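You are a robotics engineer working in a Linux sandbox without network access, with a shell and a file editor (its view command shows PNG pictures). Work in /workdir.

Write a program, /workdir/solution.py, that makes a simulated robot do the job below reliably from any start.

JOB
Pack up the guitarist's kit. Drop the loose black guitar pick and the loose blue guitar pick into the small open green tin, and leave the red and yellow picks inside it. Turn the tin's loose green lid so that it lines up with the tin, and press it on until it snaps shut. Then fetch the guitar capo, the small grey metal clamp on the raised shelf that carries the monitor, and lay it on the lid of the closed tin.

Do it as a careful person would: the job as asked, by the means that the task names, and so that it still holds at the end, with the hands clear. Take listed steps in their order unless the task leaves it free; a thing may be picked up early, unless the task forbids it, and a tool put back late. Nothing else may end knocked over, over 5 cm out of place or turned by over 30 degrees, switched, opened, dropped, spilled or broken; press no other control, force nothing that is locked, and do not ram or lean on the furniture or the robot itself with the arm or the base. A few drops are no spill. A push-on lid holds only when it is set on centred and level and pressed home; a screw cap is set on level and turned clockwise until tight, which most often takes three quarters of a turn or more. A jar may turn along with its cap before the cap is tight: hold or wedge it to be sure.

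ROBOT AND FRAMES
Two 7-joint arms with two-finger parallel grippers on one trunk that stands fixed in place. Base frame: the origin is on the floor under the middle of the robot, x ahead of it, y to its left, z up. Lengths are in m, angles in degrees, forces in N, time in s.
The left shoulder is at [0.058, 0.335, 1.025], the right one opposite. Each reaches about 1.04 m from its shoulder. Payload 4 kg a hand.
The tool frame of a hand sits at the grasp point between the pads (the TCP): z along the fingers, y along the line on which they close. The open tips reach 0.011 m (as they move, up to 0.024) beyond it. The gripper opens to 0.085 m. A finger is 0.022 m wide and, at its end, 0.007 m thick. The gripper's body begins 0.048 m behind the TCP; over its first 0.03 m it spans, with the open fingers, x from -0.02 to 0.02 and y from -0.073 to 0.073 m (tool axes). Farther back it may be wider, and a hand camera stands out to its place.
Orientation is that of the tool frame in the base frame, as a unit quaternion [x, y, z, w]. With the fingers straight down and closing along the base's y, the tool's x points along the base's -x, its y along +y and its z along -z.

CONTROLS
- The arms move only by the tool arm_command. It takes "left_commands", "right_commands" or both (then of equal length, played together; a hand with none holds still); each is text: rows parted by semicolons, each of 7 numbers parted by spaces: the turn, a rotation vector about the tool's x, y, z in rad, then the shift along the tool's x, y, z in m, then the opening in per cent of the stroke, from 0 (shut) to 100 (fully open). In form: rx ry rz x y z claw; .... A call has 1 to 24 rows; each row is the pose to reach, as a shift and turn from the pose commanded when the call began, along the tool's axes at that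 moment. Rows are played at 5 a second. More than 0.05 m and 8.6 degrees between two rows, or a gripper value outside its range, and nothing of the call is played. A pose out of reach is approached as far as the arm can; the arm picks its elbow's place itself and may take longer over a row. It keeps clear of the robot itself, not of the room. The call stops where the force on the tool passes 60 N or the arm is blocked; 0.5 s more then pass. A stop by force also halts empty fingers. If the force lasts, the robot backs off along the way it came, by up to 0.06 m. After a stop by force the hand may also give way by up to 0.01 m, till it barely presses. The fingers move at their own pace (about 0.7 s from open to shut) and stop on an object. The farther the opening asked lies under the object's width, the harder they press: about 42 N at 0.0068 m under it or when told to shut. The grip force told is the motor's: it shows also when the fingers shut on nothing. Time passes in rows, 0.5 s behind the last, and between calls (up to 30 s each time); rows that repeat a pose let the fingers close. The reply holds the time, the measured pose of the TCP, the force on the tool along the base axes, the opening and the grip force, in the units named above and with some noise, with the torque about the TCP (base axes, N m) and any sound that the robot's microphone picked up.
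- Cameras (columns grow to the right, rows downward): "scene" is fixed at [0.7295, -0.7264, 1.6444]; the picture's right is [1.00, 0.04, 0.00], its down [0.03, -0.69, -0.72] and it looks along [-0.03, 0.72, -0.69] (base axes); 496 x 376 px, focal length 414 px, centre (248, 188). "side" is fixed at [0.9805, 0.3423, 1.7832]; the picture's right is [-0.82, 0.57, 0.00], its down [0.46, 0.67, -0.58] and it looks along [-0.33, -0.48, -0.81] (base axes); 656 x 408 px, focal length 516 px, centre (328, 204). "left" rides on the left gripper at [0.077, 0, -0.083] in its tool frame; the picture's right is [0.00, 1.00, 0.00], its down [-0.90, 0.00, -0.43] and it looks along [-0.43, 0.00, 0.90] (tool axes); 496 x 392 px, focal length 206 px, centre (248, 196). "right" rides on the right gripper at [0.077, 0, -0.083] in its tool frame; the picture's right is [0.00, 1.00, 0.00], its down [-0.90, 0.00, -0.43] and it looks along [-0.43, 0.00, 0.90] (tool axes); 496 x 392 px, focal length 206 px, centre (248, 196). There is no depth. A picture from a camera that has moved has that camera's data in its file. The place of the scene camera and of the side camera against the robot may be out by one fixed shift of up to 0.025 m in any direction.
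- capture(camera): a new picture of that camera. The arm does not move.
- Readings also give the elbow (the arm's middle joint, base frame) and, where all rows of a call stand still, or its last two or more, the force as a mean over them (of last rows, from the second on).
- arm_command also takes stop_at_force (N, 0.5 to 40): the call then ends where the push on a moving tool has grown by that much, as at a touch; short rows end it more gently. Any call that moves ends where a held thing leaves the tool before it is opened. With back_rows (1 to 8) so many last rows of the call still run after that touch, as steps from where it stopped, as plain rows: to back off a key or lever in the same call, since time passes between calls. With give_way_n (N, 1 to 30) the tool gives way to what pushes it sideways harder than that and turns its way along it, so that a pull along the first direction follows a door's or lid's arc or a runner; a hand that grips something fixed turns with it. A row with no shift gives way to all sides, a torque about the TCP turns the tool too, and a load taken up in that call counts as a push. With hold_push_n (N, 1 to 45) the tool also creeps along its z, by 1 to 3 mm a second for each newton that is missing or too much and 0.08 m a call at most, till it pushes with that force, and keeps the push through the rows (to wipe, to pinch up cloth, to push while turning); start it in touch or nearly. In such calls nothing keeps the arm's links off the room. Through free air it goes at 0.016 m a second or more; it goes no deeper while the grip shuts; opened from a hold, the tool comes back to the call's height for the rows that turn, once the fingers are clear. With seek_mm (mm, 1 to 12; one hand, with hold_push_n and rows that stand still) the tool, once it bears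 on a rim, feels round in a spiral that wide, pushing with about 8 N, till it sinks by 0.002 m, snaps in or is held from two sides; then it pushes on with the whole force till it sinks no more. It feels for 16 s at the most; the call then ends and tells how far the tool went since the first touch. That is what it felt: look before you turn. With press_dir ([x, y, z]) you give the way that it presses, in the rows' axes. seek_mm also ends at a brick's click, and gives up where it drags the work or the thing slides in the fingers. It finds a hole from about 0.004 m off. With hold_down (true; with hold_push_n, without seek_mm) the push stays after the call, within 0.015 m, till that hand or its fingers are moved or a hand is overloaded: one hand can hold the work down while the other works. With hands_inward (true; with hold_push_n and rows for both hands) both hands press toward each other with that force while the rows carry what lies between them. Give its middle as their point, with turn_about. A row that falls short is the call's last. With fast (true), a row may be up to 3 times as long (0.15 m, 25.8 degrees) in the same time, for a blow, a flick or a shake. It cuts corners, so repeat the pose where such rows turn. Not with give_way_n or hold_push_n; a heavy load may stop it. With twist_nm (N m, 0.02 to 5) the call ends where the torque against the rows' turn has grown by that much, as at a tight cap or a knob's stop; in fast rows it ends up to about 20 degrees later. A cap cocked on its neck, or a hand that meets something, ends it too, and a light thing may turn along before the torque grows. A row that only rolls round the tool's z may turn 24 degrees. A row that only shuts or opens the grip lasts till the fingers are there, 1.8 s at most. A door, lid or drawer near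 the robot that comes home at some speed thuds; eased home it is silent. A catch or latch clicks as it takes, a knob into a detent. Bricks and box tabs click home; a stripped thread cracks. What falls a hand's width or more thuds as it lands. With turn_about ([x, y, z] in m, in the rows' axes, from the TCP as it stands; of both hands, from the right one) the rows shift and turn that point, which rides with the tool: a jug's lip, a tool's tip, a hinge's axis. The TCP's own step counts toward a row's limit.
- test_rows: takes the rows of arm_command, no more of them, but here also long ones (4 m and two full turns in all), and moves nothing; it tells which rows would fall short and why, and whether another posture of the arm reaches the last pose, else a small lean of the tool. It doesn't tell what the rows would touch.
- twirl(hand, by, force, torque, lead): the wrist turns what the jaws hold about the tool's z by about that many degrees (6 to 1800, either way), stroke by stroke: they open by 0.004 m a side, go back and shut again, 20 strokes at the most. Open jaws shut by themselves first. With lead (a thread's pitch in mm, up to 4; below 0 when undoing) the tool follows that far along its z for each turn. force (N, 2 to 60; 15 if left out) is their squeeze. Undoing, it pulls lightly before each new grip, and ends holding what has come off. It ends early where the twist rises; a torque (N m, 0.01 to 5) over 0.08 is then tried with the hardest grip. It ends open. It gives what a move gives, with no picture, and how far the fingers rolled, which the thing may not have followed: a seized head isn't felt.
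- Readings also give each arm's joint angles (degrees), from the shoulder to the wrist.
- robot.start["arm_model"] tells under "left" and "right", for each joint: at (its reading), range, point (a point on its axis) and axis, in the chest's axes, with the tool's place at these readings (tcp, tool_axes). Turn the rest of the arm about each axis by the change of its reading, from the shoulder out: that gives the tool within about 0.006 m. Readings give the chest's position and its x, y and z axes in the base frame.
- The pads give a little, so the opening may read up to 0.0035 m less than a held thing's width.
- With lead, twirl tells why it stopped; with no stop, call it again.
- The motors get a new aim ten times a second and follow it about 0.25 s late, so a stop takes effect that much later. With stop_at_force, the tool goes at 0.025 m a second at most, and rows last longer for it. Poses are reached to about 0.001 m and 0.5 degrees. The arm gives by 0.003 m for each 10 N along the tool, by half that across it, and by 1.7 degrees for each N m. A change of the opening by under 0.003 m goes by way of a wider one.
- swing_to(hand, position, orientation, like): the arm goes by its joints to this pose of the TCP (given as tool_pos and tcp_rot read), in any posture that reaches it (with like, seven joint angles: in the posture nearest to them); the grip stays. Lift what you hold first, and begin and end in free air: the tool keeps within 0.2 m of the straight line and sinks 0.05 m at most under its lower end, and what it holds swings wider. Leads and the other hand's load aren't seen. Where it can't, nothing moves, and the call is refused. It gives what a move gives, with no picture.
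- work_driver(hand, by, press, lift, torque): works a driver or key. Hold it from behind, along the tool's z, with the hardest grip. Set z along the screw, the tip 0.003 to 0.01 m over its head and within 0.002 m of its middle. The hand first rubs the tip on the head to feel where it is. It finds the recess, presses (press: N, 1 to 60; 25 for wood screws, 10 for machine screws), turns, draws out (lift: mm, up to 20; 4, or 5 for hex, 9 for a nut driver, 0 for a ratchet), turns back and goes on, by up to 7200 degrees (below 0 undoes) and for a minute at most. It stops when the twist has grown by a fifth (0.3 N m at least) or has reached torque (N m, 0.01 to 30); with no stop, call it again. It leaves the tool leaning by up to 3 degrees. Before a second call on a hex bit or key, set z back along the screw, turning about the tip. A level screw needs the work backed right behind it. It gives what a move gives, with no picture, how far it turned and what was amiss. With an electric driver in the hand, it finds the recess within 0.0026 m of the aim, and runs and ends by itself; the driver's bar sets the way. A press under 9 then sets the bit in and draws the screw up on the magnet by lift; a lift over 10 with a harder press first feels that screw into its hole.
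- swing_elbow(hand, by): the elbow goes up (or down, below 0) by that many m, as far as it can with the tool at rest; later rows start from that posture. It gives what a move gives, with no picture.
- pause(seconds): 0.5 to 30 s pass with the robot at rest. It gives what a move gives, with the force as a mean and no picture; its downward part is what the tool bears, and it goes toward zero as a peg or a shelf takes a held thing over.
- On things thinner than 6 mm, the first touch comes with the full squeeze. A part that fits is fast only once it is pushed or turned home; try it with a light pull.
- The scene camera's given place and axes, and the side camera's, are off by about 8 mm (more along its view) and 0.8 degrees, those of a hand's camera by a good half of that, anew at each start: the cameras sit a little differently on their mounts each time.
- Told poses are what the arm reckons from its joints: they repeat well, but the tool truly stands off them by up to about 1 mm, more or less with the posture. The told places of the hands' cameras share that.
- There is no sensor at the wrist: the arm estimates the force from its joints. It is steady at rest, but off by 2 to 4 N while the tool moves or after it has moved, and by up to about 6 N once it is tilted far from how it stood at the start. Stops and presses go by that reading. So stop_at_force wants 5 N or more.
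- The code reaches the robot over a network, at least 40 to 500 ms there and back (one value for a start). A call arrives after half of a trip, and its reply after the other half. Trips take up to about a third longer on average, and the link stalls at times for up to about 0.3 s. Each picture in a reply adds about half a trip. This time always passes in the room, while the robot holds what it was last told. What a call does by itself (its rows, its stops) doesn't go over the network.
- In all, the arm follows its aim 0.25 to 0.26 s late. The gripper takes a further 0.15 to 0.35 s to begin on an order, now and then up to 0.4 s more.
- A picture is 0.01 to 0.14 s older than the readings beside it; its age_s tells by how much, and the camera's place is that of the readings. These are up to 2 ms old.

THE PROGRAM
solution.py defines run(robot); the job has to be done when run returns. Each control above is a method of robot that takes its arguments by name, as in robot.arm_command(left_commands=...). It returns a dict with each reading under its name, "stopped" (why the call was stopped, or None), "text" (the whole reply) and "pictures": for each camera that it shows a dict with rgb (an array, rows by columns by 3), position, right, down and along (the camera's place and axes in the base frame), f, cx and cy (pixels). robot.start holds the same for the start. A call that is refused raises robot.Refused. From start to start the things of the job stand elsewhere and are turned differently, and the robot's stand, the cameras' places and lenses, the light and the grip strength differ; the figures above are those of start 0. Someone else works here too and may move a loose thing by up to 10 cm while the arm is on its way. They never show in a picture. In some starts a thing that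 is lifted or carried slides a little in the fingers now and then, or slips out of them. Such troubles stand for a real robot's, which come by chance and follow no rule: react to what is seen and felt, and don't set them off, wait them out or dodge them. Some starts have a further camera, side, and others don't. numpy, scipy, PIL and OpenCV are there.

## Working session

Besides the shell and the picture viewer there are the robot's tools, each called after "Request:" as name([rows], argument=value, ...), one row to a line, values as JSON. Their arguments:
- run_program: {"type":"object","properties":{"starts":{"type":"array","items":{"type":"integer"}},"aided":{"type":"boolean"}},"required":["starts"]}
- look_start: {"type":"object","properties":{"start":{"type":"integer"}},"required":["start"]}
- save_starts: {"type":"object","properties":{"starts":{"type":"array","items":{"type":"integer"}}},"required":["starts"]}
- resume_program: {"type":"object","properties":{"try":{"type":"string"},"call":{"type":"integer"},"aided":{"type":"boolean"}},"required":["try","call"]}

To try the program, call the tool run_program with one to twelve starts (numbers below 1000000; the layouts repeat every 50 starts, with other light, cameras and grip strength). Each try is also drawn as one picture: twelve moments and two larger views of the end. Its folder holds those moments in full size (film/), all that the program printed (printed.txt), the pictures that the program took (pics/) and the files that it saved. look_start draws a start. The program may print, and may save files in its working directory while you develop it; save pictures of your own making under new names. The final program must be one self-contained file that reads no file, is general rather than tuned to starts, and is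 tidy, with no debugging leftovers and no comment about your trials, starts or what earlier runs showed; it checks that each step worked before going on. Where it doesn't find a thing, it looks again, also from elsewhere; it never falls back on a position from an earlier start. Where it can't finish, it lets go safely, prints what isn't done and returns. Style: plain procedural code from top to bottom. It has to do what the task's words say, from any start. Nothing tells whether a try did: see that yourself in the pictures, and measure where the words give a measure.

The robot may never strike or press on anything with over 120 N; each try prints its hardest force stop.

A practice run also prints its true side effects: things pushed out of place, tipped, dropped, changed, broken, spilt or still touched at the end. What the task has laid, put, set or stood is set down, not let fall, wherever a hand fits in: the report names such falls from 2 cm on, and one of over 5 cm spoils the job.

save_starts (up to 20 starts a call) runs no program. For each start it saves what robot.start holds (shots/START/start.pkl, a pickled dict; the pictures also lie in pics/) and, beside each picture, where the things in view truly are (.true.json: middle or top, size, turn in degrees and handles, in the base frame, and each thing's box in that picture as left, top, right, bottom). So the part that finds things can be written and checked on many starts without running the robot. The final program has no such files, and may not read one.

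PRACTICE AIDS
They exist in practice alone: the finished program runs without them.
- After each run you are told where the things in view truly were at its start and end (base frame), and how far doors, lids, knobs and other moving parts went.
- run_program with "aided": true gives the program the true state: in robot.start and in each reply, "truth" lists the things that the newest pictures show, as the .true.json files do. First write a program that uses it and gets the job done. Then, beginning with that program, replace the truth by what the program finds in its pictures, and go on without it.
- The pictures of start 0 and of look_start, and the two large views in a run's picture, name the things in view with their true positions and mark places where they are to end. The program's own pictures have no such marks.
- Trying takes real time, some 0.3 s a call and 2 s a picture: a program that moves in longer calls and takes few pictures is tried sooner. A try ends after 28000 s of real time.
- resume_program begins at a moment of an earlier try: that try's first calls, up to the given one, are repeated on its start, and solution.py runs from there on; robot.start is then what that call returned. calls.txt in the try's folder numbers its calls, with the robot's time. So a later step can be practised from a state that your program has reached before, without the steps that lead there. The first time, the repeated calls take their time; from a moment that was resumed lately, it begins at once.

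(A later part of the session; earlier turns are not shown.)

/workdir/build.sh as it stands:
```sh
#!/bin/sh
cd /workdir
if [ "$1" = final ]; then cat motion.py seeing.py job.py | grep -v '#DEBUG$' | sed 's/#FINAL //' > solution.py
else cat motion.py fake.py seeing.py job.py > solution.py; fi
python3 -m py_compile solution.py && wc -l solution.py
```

View /workdir/v/a.png

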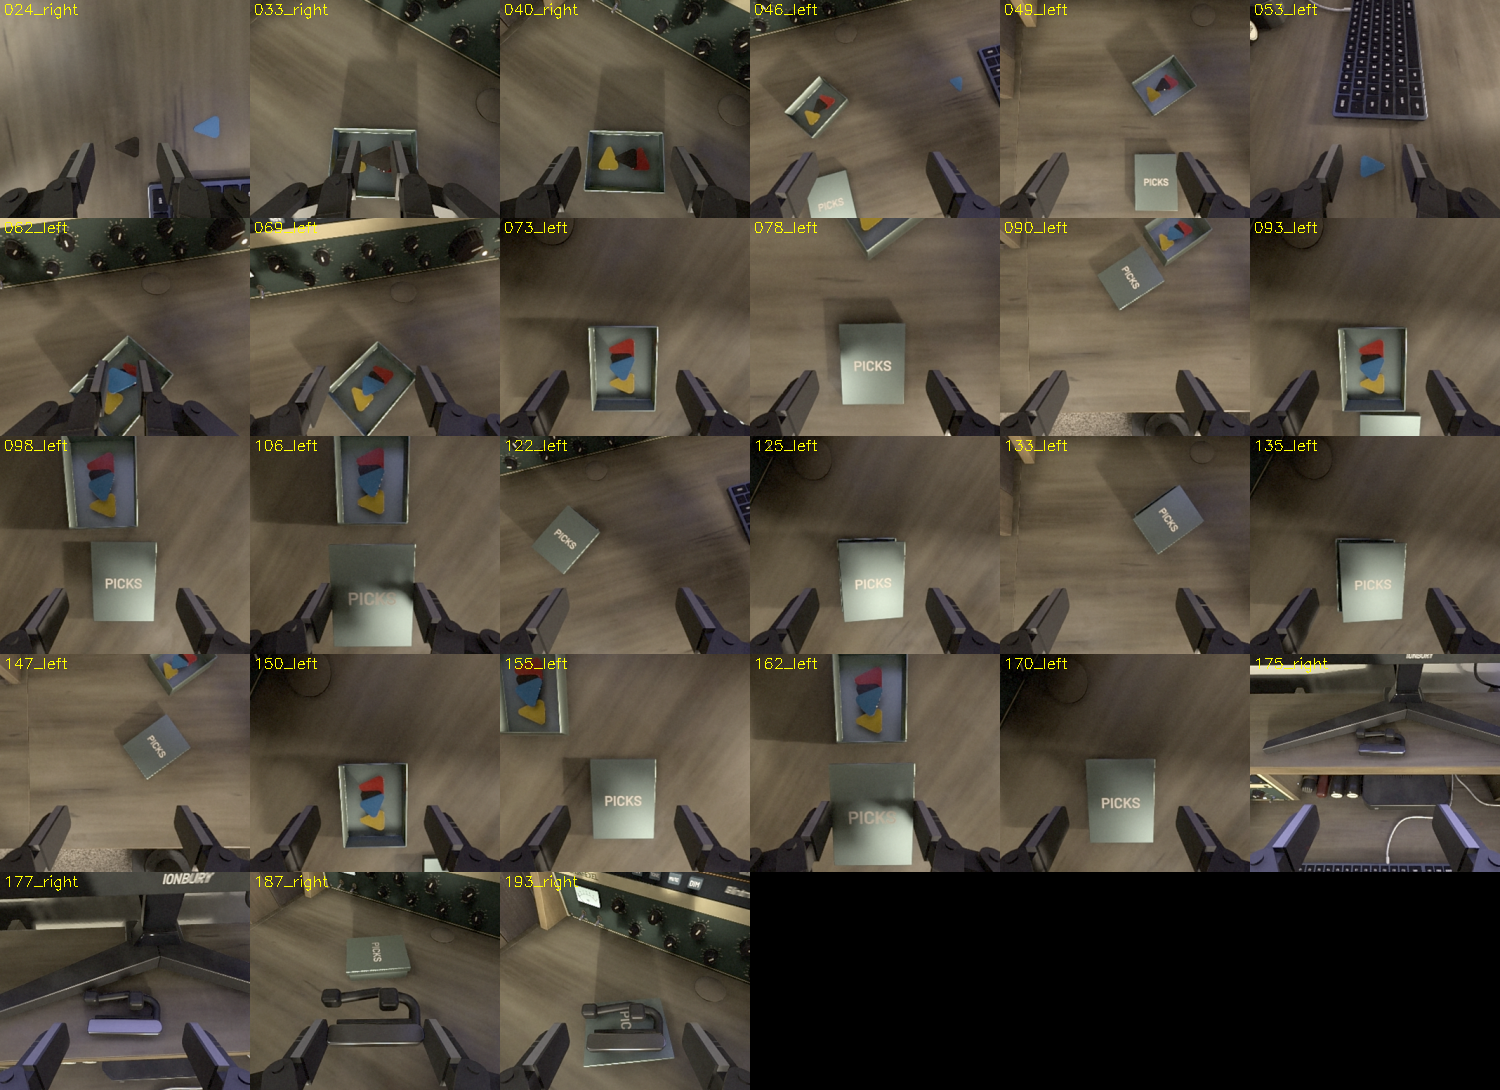

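```bash
cd /workdir && ./build.sh final && awk 'length>120' solution.py; grep -n 'DEBUG\|say(\|truth\|open(\|report(\|trace(' solution.py; python3 -m py_compile solution.py && wc solution.py; python3 -m pyflakes solution.py 2>/dev/null; ls
```

```text
1535 solution.py
 1535  9392 72376 solution.py
__pycache__
aid.py
build.sh
cal.pkl
cal2.pkl
cams.pkl
capo_stats.pkl
core.py
data.py
dbg.py
desk_stats.pkl
e1.py
e10.py
e11.py
e13.py
e14.py
e15.py
e16.py
e17.py
e18.py
e19.py
e2.py
e20.py
e21.py
e22.py
e23.py
e24.py
e25.py
e26.py
e27.py
e28.py
e29.py
e3.py
e4.py
e5.py
e6.py
e7.py
e8.py
e9.py
ev.py
ev.sh
exp.sh
fake.py
fakevision.py
job.py
job_024.py
job_049.py
job_056.py
job_064.py
job_071.py
job_072.py
job_079.py
job_080.py
job_088.py
job_091.py
job_aided.py
lib0.py
lib1.py
lib2.py
log.sh
mont.py
motion.py
motion_024.py
motion_049.py
motion_056.py
motion_064.py
motion_071.py
motion_072.py
motion_079.py
motion_080.py
motion_088.py
motion_091.py
motion_aided.py
mounts.pkl
o1.txt
o10.txt
o2.txt
o48.txt
o9.txt
old_solution.py
pics
res.sh
rows.pkl
runs
seeing.py
seeing_024.py
seeing_049.py
seeing_056.py
seeing_064.py
seeing_071.py
seeing_072.py
seeing_079.py
seeing_080.py
seeing_088.py
seeing_091.py
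shelf_stats.pkl
shots
show.py
sm.py
solution.py
solution_final_a.py
solution_final_b.py
start0
t1.py
t10.py
t11.py
t12.py
t13.py
t14.py
t15.py
t16.py
t17.py
t18.py
t19.py
t2.py
t20.py
t21.py
t22.py
t23.py
t24.py
t25.py
t26.py
t27.py
t28.py
t29.py
t3.py
t30.py
t31.py
t32.py
t33.py
t34.py
t35.py
t36.py
t37.py
t38.py
t39.py
t4.py
t40.py
t41.py
t42.py
t43.py
t44.py
t45.py
t46.py
t47.py
t48.py
t49.py
t5.py
t50.py
t51.py
t52.py
t53.py
t54.py
t55.py
t56.py
t57.py
t58.py
t6.py
t7.py
t8.py
t9.py
tab.py
tab2.py
tab3.py
tj.sh
tr.sh
truth.py
v
```

```bash
cd /workdir && cp solution.py solution_final_c.py && sed -n 1,520p solution.py
```

```text
"""Packs the guitarist's kit: two picks into the tin, the lid pressed on, the capo laid on top."""
import contextlib
import functools
import itertools

import cv2
import numpy as np
from scipy.spatial.transform import Rotation

# A thing's place is [x, y, z of its top, heading of its long axis]; metres and degrees.
DESK, SHELF = 0.82, 0.975
TIN = np.array([0.082, 0.062, 0.020])
LID = np.array([0.086, 0.066, 0.008])
BAR = np.array([0.070, 0.015, 0.016])
PICK_HEIGHT, TIN_FLOOR, CLOSED_TOP = 0.0012, DESK + 0.004, DESK + 0.022
CAPO_MIDDLE, CAPO_WIDTH = 0.0195, 0.048
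SIZES = {'tin': TIN, 'lid': LID, 'closed tin': np.array([0.086, 0.066, 0.022]),
         'black': (0.024, 0.02), 'blue': (0.024, 0.02)}
KEYS, KEYBOARD_LENGTH = DESK + 0.009, 0.44
# Areas in which things are looked for (ranges of x and y), and the grid on which they are mapped.
WORK_AREA = ((0.502, 0.92), (-0.35, 0.55))
WHOLE_DESK = ((0.502, 0.96), (-0.55, 0.55))
SHELF_AREA = ((0.93, 1.10), (-0.55, 0.05))
CELL = 0.0015
# The desk's wood in white light: greenness and blueness.
WOOD = (-0.146, -0.276)
# Ways to pinch a pick by its rim: turn from its axis, width, middle (toward the tip, to the left), best lean.
PINCHES = ((0, 0.0254, 0, 0, 17), (66.3, 0.021, -0.00615, -0.00115, 42), (-66.3, 0.021, -0.00615, 0.00115, 42))
# Tall furniture (place, length and width), with y counted from the keyboard's left end:
# the rack with the shelf, its cheek, the drawer unit and its knob.
FURNITURE = (((1.125, 0, SHELF, 0), (0.40, 2.0)), ((0.99, 0.529, SHELF, 0), (0.20, 0.04)),
             ((0.962, 0.792, 0.982, 0), (0.40, 0.50)), ((0.762, 0.67, 0.92, 0), (0.05, 0.10)))
# Sidesteps (x, y) by which a way is led round the furniture.
SIDESTEPS = ((0, -0.04), (-0.04, 0), (0, -0.08), (-0.07, -0.07), (0, -0.14), (-0.14, 0), (-0.14, -0.14))
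# Poses from which the desk is seen (x, y, heading, lean); the first six cover all of it.
LOOKOUTS = ((0.47, 0.27, 0, 25), (0.58, 0.27, 0, 25), (0.68, 0.25, 0, 30),
            (0.47, -0.03, 0, 25), (0.58, -0.03, 0, 25), (0.68, -0.03, 0, 30),
            (0.50, 0.40, -20, 30), (0.52, 0.12, -30, 20), (0.68, 0.12, -15, 35), (0.52, -0.18, 25, 30),
            (0.70, -0.22, 15, 35), (0.72, -0.34, -10, 35), (0.56, -0.38, 0, 25))
LOOKOUT_HEIGHT = DESK + 0.135
SHELF_LOOKOUTS = ((0.84, -0.30), (0.87, -0.16), (0.88, -0.38))
# How far a tin that is out of reach is pulled nearer for each degree that it is turned.
PULL = 0.0015
# The leans at which an overturned capo is gripped and let go again.
TURNING_OVER = (58, -55)
# How a lid that was let go may rest (height, slopes along and across it): beside the tin, on its rim, or leaning on it.
LID_RESTS = ((0.008, (0, 0)), (0.027, (0, 0)),
             (0.028, (0.14, 0)), (0.028, (-0.14, 0)), (0.028, (0, 0.16)), (0.028, (0, -0.16)),
             (0.021, (0.26, 0)), (0.021, (-0.26, 0)), (0.021, (0, 0.33)), (0.021, (0, -0.33)))
# The way of the lid's low corner from the tin's: mm along both walls, mm up, and how far the lid is tipped.
HOOKING = ((-5, 10, 0), (-5, 7, 0.5), (-5, 4, 1), (-5, 0, 1), (-5, -5, 1), (-5, -5, 1),
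           (-2, -5, 1), (1, -5, 1), (3.5, -5, 1),
           (3.7, -5, 0.8), (3.9, -5, 0.6), (4.1, -4.8, 0.4), (4.3, -4.5, 0.2), (4.5, -4.2, 0), (4.5, -4.2, 0))

SHOULDER = {'left': np.array([0.058, 0.335, 1.025]), 'right': np.array([0.058, -0.335, 1.025])}
WRIST_REACH = 0.712
# Joint angles of an arm with its elbow up and nothing twisted.
EASY_POSTURE = [0, 5, 0, 100, 0, 68, 0]
FULL_GAP = 0.085
UP = np.array([0.0, 0.0, 1.0])

state = {}


# ---------------------------------------------------------------- geometry

def unit(az):
    return np.array([np.cos(np.radians(az)), np.sin(np.radians(az)), 0.0])


def wrap(angle, period=360):
    return (angle + period / 2) % period - period / 2


def apart(a, b):
    return np.hypot(a[0] - b[0], a[1] - b[1])


def at_height(place, z):
    return np.array([place[0], place[1], z])


def heading_to(start, end):
    return np.degrees(np.arctan2(end[1] - start[1], end[0] - start[0]))


def bearing(hand, pos):
    return heading_to(SHOULDER[hand], pos)


def frame(az, lean, roll=0):
    """Tool axes with the fingers leaning toward heading az and the camera on top; roll lifts the left jaw."""
    lean, roll = np.radians([lean, roll])
    y = unit(az - 90) * np.cos(roll) - UP * np.sin(roll)
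    z = unit(az) * np.sin(lean) + np.cross(unit(az), y) * np.cos(lean)
    return np.column_stack([np.cross(y, z), y, z])


def tip_length(gap):
    """How far the fingertips stand out beyond the TCP; they move on an arc."""
    return np.sqrt(0.0572 ** 2 - (gap / 2 - 0.005) ** 2) - 0.0329


def toe(az, lean, gap):
    """From the TCP to the middle between the two lowest corners of the fingertips."""
    return frame(az, lean) @ [-0.011, 0, tip_length(gap)]


def in_reach(hand, pos, az, lean, roll=0):
    wrist = pos - 0.31 * frame(az, lean, roll)[:, 2]
    return np.linalg.norm(wrist - SHOULDER[hand]) < WRIST_REACH and abs(wrap(az - bearing(hand, pos))) < 140


@functools.lru_cache
def hand_points(gap):
    """Points on the outside of fingers, gripper, camera and wrist, in the tool frame."""
    points = []
    for back, outs, half in ((0, (0, 0.008), 0.011), (0.008, (0, 0.008), 0.011), (0.017, (0, 0.015), 0.0135),
                             (0.028, (0, 0.018), 0.0135), (0.039, (0, 0.014, 0.028), 0.02),
                             (0.052, (0, 0.016, 0.033), 0.02)):
        points += [(x, side * (gap / 2 + out), tip_length(gap) - back)
                   for x in (-half, 0, half) for out in outs for side in (-1, 1)]
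    points += [(x, y, z) for x in (-0.02, 0.02) for y in np.linspace(-0.07, 0.07, 7) for z in (-0.05, -0.07)]
    points += [(x, y, z) for x, z in ((0.07, -0.075), (0.096, -0.072), (0.108, -0.095)) for y in (-0.022, 0, 0.022)]
    points += [(0.08, y, z) for y in (-0.045, 0, 0.045) for z in (-0.14, -0.18)]
    points += [0.047 * unit(a) - back * UP for a in range(0, 360, 45) for back in np.arange(0.09, 0.34, 0.03)]
    return np.array(points)


def clearance(pos, az, lean, gap, boxes):
    """Least distance between the hand and upright boxes; negative inside one."""
    points = pos + hand_points(gap) @ frame(az, lean).T
    least = 1.0
    for place, size in boxes:
        rel = points - place[:3]
        out = np.column_stack([abs(rel @ unit(place[3])) - size[0] / 2,
                               abs(rel @ unit(place[3] + 90)) - size[1] / 2, rel[:, 2]])
        least = min(least, (np.linalg.norm(np.maximum(out, 0), axis=1) + np.minimum(out.max(axis=1), 0)).min())
    return least


def furniture():
    """The furniture, placed by the keyboard; until that is seen, as near as it can stand."""
    end = max((place[1] + size[1] / 2 for place, size in state['keyboard']), default=-0.16)
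    return [(np.add(place, [0, end, 0, 0]), size) for place, size in FURNITURE]


def reachable(hand, pos, az, lean, above=0):
    """Whether the open hand gets to this pose, and to the one so far above it, clear of the furniture."""
    return all(in_reach(hand, each, az, lean) and clearance(each, az, lean, FULL_GAP, furniture()) > 0.006
               for each in (pos + above * UP, pos))


def crowding(pos, az, lean, gap, but):
    """Cost of coming near the furniture or any known thing except the one named."""
    things = [(place, SIZES[name]) for name, place in state['places'].items() if name != but] + state['keyboard']
    return (max(0, 0.004 - clearance(pos, az, lean, gap, things)) * 1000
            + max(0, 0.02 - clearance(pos, az, lean, gap, furniture())) * 200)


def outside(points, place, size):
    """How far points (x, y) lie outside a thing's footprint; negative inside."""
    rel = np.asarray(points)[..., :2] - place[:2]
    return np.maximum(abs(rel @ unit(place[3])[:2]) - size[0] / 2, abs(rel @ unit(place[3] + 90)[:2]) - size[1] / 2)


def level_axes(heading):
    return np.array([unit(heading)[:2], unit(heading + 90)[:2]])


def rim(place, size):
    """Points (x, y) round a box's footprint."""
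    return place[:2] + rectangle(size)[:, 0] @ level_axes(place[3])


def overlap(place, size, other, other_size):
    """How far one thing's outline reaches into another's footprint; negative if they are apart."""
    return -outside(rim(place, size), other, other_size).min()


def on_tin(lid):
    """Whether a lid at this place must lie or lean on the tin."""
    tin = state['places'].get('tin')
    return tin is not None and (overlap(lid, LID, tin, TIN) > 0.005 or apart(lid, tin) < 0.03)


def desk_grid(z):
    return [np.array([x, y, z]) for x in np.arange(0.54, 0.85, 0.03) for y in np.arange(-0.32, 0.42, 0.03)]


def on_keys(point, margin):
    return any(outside(point, *box) < margin for box in state['keyboard'])


def free_desk(point):
    """Whether a thing let go over this point would lie on the desk, beside the keyboard and off the furniture."""
    return (point[0] > WORK_AREA[0][0] + 0.015 and not on_keys(point, 0.03)
            and all(outside(point, *box) > 0.095 for box in furniture()))


def facing(place, az):
    """The direction of a thing's long axis that is nearest to az."""
    return az + wrap(place[3] - az, 180)


def around(place, reach):
    return (place[0] - reach, place[0] + reach), (place[1] - reach, place[1] + reach)


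# ---------------------------------------------------------------- arms

def read(hand, what):
    return np.array(state['reply'][f'{hand}_{what}'])


def tcp(hand):
    return read(hand, 'tool_pos') - state[hand]['too_high'] * UP


def tool_pose(hand):
    return tcp(hand), Rotation.from_quat(read(hand, 'tcp_rot')).as_matrix()


def adopt(hand, pos, axes):
    """Takes this as the pose that the hand was last told."""
    az = np.degrees(np.arctan2(axes[0, 1], -axes[1, 1]))
    lean, roll = np.degrees(np.arcsin([axes[:, 2] @ unit(az), -axes[2, 1]]))
    state[hand].update(pos=pos, axes=axes, lean=lean, roll=roll, az=bearing(hand, pos) + wrap(az - bearing(hand, pos)))


def play(hand, poses, **options):
    """Leads a hand through poses (position, axes); tells whether it got to the last one."""
    arm = state[hand]
    for first in range(0, len(poses), 24):
        part = poses[first:first + 24]
        rows = [[*Rotation.from_matrix(arm['axes'].T @ axes).as_rotvec(), *(arm['axes'].T @ (pos - arm['pos'])),
                 min(100, arm['gap'] / 0.000851)] for pos, axes in part]
        text = ';'.join(' '.join(f'{value:.5f}' for value in row) for row in rows)
        state['reply'] = state['robot'].arm_command(**{f'{hand}_commands': text}, **options)
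        state['snapped'] |= 'snap' in state['reply']['text']
        pos, axes = tool_pose(hand)
        astray = np.linalg.norm(pos - part[-1][0]) > 0.012 or np.linalg.norm(axes - part[-1][1]) > 0.1
        if state['reply']['stopped'] or astray or 'hold_push_n' in options:
            adopt(hand, pos, axes)
            return False
        adopt(hand, *part[-1])
    return True


def steps_along(corners, step):
    """Poses (x, y, z, heading, lean, roll) at short steps from each corner of a way to the next."""
    poses = []
    for start, goal in zip(corners, corners[1:]):
        count = np.ceil(max(0.5, np.linalg.norm((goal - start)[:3]) / step, np.linalg.norm((goal - start)[3:]) / 7.5))
        poses += list(np.linspace(start, goal, int(count) + 1)[1:])
    return poses


def route(start, goal, gap):
    """The corners of a way, straight unless the furniture is in it, and whether it draws very near to that."""
    def room(poses):
        return min(clearance(pose[:3], *pose[3:5], gap, furniture()) for pose in poses)
    ways = [[start, goal]]
    for sidestep in SIDESTEPS:
        first, last = np.array([start, goal]) + [*sidestep, 0, 0, 0, 0]
        ways += [[start, last, last, goal], [start, first, first, goal], [start, first, first, last, last, goal]]
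    enough = min(0.02, room([start, goal]) - 0.002)
    way = next((way for way in ways if room(steps_along(way, 0.01)) > enough), ways[0])
    return way, room(steps_along(way, 0.01)) < min(0.006, room([start]) - 0.001)


def move(hand, pos=None, az=None, lean=None, gap=None, roll=0, step=0.04, hold=0, **options):
    """Goes to a pose, of which what is None stays, and gently where it may touch; tells whether it got there."""
    arm = state[hand]
    start = np.array([*arm['pos'], arm['az'], arm['lean'], arm['roll']])
    goal = np.array([*(arm['pos'] if pos is None else pos), arm['az'] if az is None else az,
                     arm['lean'] if lean is None else lean, roll])
    goal[3] = bearing(hand, goal) + wrap(goal[3] - bearing(hand, goal))
    arm['gap'] = arm['gap'] if gap is None else gap
    way, tight = route(start, goal, arm['gap'])
    if tight:
        options.setdefault('stop_at_force', 8)
    return play(hand, [(pose[:3], frame(*pose[3:])) for pose in steps_along(way, step) + [goal] * hold], **options)


def aim(hand, pos):
    """The pose to command so that the hand, with its present offset, ends over pos."""
    return pos + at_height(state[hand]['pos'] - tcp(hand), 0)


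def rise(hand, by, **options):
    return move(hand, state[hand]['pos'] + by * UP, **options)


def lift_clear(hand, z):
    """Raises an empty hand to at least this height."""
    for _ in range(2):
        if state[hand]['pos'][2] < z - 0.002:
            move(hand, at_height(state[hand]['pos'], z))


def feel_down(hand, pos, **options):
    """Sinks slowly toward pos until it touches; returns how far above pos it ended."""
    move(hand, pos, step=0.003, stop_at_force=5, **options)
    return tcp(hand)[2] - pos[2]


def touch_desk(hand, pos):
    """Feels for the desk, due at pos, and corrects the height that the arm reckons; tells whether the way was free."""
    arm = state[hand]
    error = feel_down(hand, pos - 0.009 * UP) - 0.009
    if abs(arm['too_high'] + error) > 0.0055:
        return error < 0
    arm.update(too_high=arm['too_high'] + error, pos=arm['pos'] - error * UP)
    return True


def twist(hand):
    """How far the joints that turn the arm about itself have wound up; the last one may go farther."""
    return (abs(read(hand, 'joint angles')[::2]) - [0, 0, 0, 55]).max()


def unwind(hand):
    """Swings the arm into an easy posture with the hand staying where it is."""
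    arm = state[hand]
    position = arm['pos'] + arm['too_high'] * UP
    with contextlib.suppress(state['robot'].Refused):
        state['reply'] = state['robot'].swing_to(hand=hand, position=position.tolist(), like=EASY_POSTURE,
                                                 orientation=Rotation.from_matrix(arm['axes']).as_quat().tolist())
        if state['reply']['stopped']:
            adopt(hand, *tool_pose(hand))


def park(hand):
    if not state[hand]['parked']:
        lift_clear(hand, DESK + 0.08)
        move(hand, [0.40, 0.46 if hand == 'left' else -0.46, 1.10], 0, 15)
        state[hand]['parked'] = True
        if twist(hand) > 50:
            unwind(hand)


def travel(hand, pos, az, lean, gap):
    """Brings an empty hand to a pose over the desk, with the other arm out of the way; anew if the arm winds up."""
    park('right' if hand == 'left' else 'left')
    arm = state[hand]
    for again in (False, True):
        if again:
            park(hand)
        arm['parked'] = False
        if apart(arm['pos'], pos) > 0.03 or abs(wrap(arm['az'] - az)) > 25:
            lift_clear(hand, DESK + 0.07)
            if pos[2] < DESK + 0.07:
                move(hand, at_height(pos, DESK + 0.07), az, lean, gap)
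        move(hand, pos, az, lean, gap, hold=1)
        if twist(hand) < 95:
            break


def carry(hand, pos, az, lean, holds, step=0.025):
    """Moves a held thing to a pose, going on after a stop while it is still held; tells whether it got there."""
    for _ in range(4):
        if move(hand, pos, az, lean, step=step, hold=1) or not holds(hand):
            return holds(hand)
    return False


def carry_over_desk(hand, pos, az, lean, holds, avoid):
    """Carries a thing at a level, by a way round the things to avoid where the straight one crosses them."""
    arm = state[hand]
    start, options = arm['pos'], []
    for via in [(start + pos) / 2] + desk_grid(pos[2]):
        way = np.concatenate([np.linspace(start, via, 20), np.linspace(via, pos, 20)])
        lengths = np.linalg.norm(np.diff(way, axis=0), axis=1)
        over = sum(lengths[outside(way[1:], place, size) < 0.025].sum() for place, size in avoid)
        share = lengths[:19].sum() / max(lengths.sum(), 0.001)
        turn = wrap(arm['az'] - bearing(hand, start)) * (1 - share) + wrap(az - bearing(hand, pos)) * share
        pose = via, bearing(hand, via) + turn, arm['lean'] + share * (lean - arm['lean'])
        if not options or reachable(hand, *pose):
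            options.append((lengths.sum() + 8 * over + 0.02 * bool(options), pose))
    detour = min(options, key=lambda option: option[0])
    return (detour is options[0] or carry(hand, *detour[1], holds)) and carry(hand, pos, az, lean, holds)


def stand_off(hand, pos, az, lean, distance):
    """A pose short of this one and facing it, from which the place is seen past a thing held well over the desk."""
    options = []
    for aside in range(-120, 121, 15):
        spot, heading = pos - distance * unit(az + aside), az + 0.4 * aside
        cost = (abs(aside) / 100 + 3 * apart(spot, state[hand]['pos'])
                + 40 * max(0, 0.55 - spot[0]) + 3 * on_keys(spot, 0.03))
        options.append((cost + 5 * (not reachable(hand, spot, heading, lean)), spot, heading))
    return min(options, key=lambda option: option[0])[1:]


# ---------------------------------------------------------------- pictures

def make_view(picture, tool, gap):
    """A picture as brightness, greenness and blueness, with its camera in the frame of the tool."""
    red, green, blue = np.log(picture['rgb'].astype(np.float32) + 8).transpose(2, 0, 1)
    axes = np.column_stack([picture['right'], picture['down'], picture['along']])
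    return {'image': np.dstack([(red + green + blue) / 3, green - red, blue - green]), 'hidden': 0, 'smooth': {},
            'f': picture['f'], 'centre': np.array([picture['cx'], picture['cy']]) - 0.5, 'tool': tool, 'gap': gap,
            'eye': tool[1].T @ (np.array(picture['position']) - tool[0]), 'axes': tool[1].T @ axes}


def project(view, points):
    """Pixels of points given in the tool frame."""
    rel = (points - view['eye']) @ view['axes']
    return view['centre'] + view['f'] * rel[..., :2] / np.maximum(rel[..., 2:], 0.001)


def to_pixels(view, points, places):
    """Pixels of a thing's points (along it, to its left and maybe up) for each of several places."""
    x, y, z, heading = (column.reshape(-1, *[1] * (points.ndim - 1)) for column in np.transpose(places))
    cos, sin = np.cos(np.radians(heading)), np.sin(np.radians(heading))
    along, left, up = points[..., 0], points[..., 1], points[..., 2:].sum(axis=-1)
    world = np.stack([x + cos * along - sin * left, y + sin * along + cos * left, z + up], axis=-1)
    return project(view, (world - view['tool'][0]) @ view['tool'][1])


def sample(view, pixels, blur):
    """The smoothed picture at these pixels; NaN where it shows nothing."""
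    if blur not in view['smooth']:
        view['smooth'][blur] = cv2.GaussianBlur(view['image'], (0, 0), blur) + view['hidden']
    flat = np.clip(pixels, -9, 9999).reshape(len(pixels), -1, 2).astype(np.float32)
    values = cv2.remap(view['smooth'][blur], flat, None, cv2.INTER_LINEAR, borderValue=(np.nan,) * 3)
    return values.reshape(*pixels.shape[:-1], 3)


def hide(view, pixels):
    """Leaves the area spanned by these pixels out of a view."""
    hull = cv2.convexHull(np.round(pixels).astype(np.int32).reshape(-1, 2))
    covered = cv2.dilate(cv2.fillConvexPoly(np.zeros(view['image'].shape[:2], np.uint8), hull, 1), np.ones((5, 5)))
    view.update(hidden=view['hidden'] + np.where(covered, np.nan, 0).astype(np.float32)[..., None], smooth={})


def hide_gripper(view):
    tip, half = tip_length(view['gap']), view['gap'] / 2
    pad = [(x, half + out, tip - back) for x in (-0.011, 0.011)
           for out, back in ((0, 0), (0.008, 0), (0.015, 0.009), (0, 0.038), (0.02, 0.038))]
    links = [(x, y, z) for x in (-0.014, 0.02)
             for y, z in ((half + 0.002, tip - 0.036), (half + 0.031, tip - 0.038), (0.074, -0.07), (0.005, -0.09))]
    body = [(x, y, z) for x, z in ((0.02, -0.055), (0.04, -0.08)) for y in (0, 0.04)]
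    for part in (pad, links, body):
        for side in (-1, 1):
            hide(view, project(view, np.array(part) * [1, side, 1]))


def pieces(corners, length):
    """Cuts the line through these corners into pieces of about this length."""
    cuts = [np.linspace(a, b, 1 + max(1, round(np.linalg.norm(b - a) / length))) for a, b in zip(corners, corners[1:])]
    return np.concatenate([np.stack([cut[:-1], cut[1:]], axis=1) for cut in cuts])


def edge_steps(view, ends, blur):
    """Colour on the left minus colour on the right of line pieces, given by their ends in pixels."""
    along = ends[..., 1:, :] - ends[..., :1, :]
    left = along[..., ::-1] * [1, -1] / (np.linalg.norm(along, axis=-1, keepdims=True) + 1e-9) * max(1, blur)
    line = ends[..., :1, :] + along * np.linspace(0.1, 0.9, 5)[:, None]
    return (sample(view, line + left, blur) - sample(view, line - left, blur)).mean(axis=-2)


def any_contrast(steps):
    return np.linalg.norm(steps * [10, 20, 10], axis=-1)


def green_contrast(steps):
    return np.maximum(steps[..., 1], 0) * 30


def box_contrast(steps):
    """Mostly green against the ground; where the metal mirrors the desk, any edge has to do."""
    return green_contrast(steps) + any_contrast(steps) / 3


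def edge_score(strengths):
    return np.nan_to_num(np.log1p(strengths ** 2), nan=0.7).mean(axis=-1)


def best_fit(score, middle, spans, steps):
    """The numbers that score best: a grid on the blurred picture, then ever finer ones on the sharp picture."""
    steps = np.array(steps, float)
    counts = np.round(np.array(spans) / steps)
    for blur in (1.6, 0.8, 0.8, 0.8, 0.8, 0.8):
        lines = [mid + step * np.arange(-count, count + 1) for mid, step, count in zip(middle, steps, counts)]
        grid = np.stack(np.meshgrid(*lines), axis=-1).reshape(-1, len(lines))
        scores = np.concatenate([score(grid[first:first + 2000], blur) for first in range(0, len(grid), 2000)])
        middle, steps, counts = grid[scores.argmax()], steps * 0.5, np.minimum(counts, 2)
    return middle


def pad_edges(gap):
    """The visible edges of the finger pads, in the tool frame."""
    edges = (((10.4, 7, 0.8), (10.4, 1.5, 0.8), 3), ((8, 0, 0.8), (-8, 0, 0.8), 8), ((-10.4, 0, 4), (-10.4, 0, 34), 8),
             ((10.4, 7.7, 3), (10.4, 7.7, 34), 11), ((10.4, 2.2, 3), (10.4, 2.2, 34), 11))
    millimetres = np.concatenate([pieces(np.array([a, b]), length) for a, b, length in edges])
    one = millimetres * [0.001, 0.001, -0.001] + [0, gap / 2, tip_length(gap)]
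    return np.concatenate([one, one * [1, -1, 1]])


def fit_mount(views):
    """Shift and roll of a hand's camera on its mount, from where the finger pads appear."""
    def score(mounts, blur):
        total = 0
        for view in views:
            pixels = project(view, pad_edges(view['gap']) - mounts[:, None, None, :3]) - view['centre']
            pixels += np.radians(mounts[:, 3, None, None, None]) * pixels[..., ::-1] * [1, -1]
            total += edge_score(np.linalg.norm(8 * edge_steps(view, view['centre'] + pixels, blur), axis=-1))
        return total
    rough = best_fit(score, np.zeros(4), (0.016, 0.016, 0.018, 0), (0.0012, 0.0012, 0.002, 1))
    return best_fit(score, rough, (0.002, 0.002, 0.003, 1.6), (0.001, 0.001, 0.0015, 0.8))


def fit_cast(views):
    """The colour cast of a hand's camera, from the wood of the desk."""
    colours = np.concatenate([from_above(view, DESK, ((0.52, 0.9), (-0.05, 0.32)))[1] for view in views])
    return np.float32([0, *(np.nanmedian(colours[..., 1:], axis=(0, 1)) - WOOD)])
```

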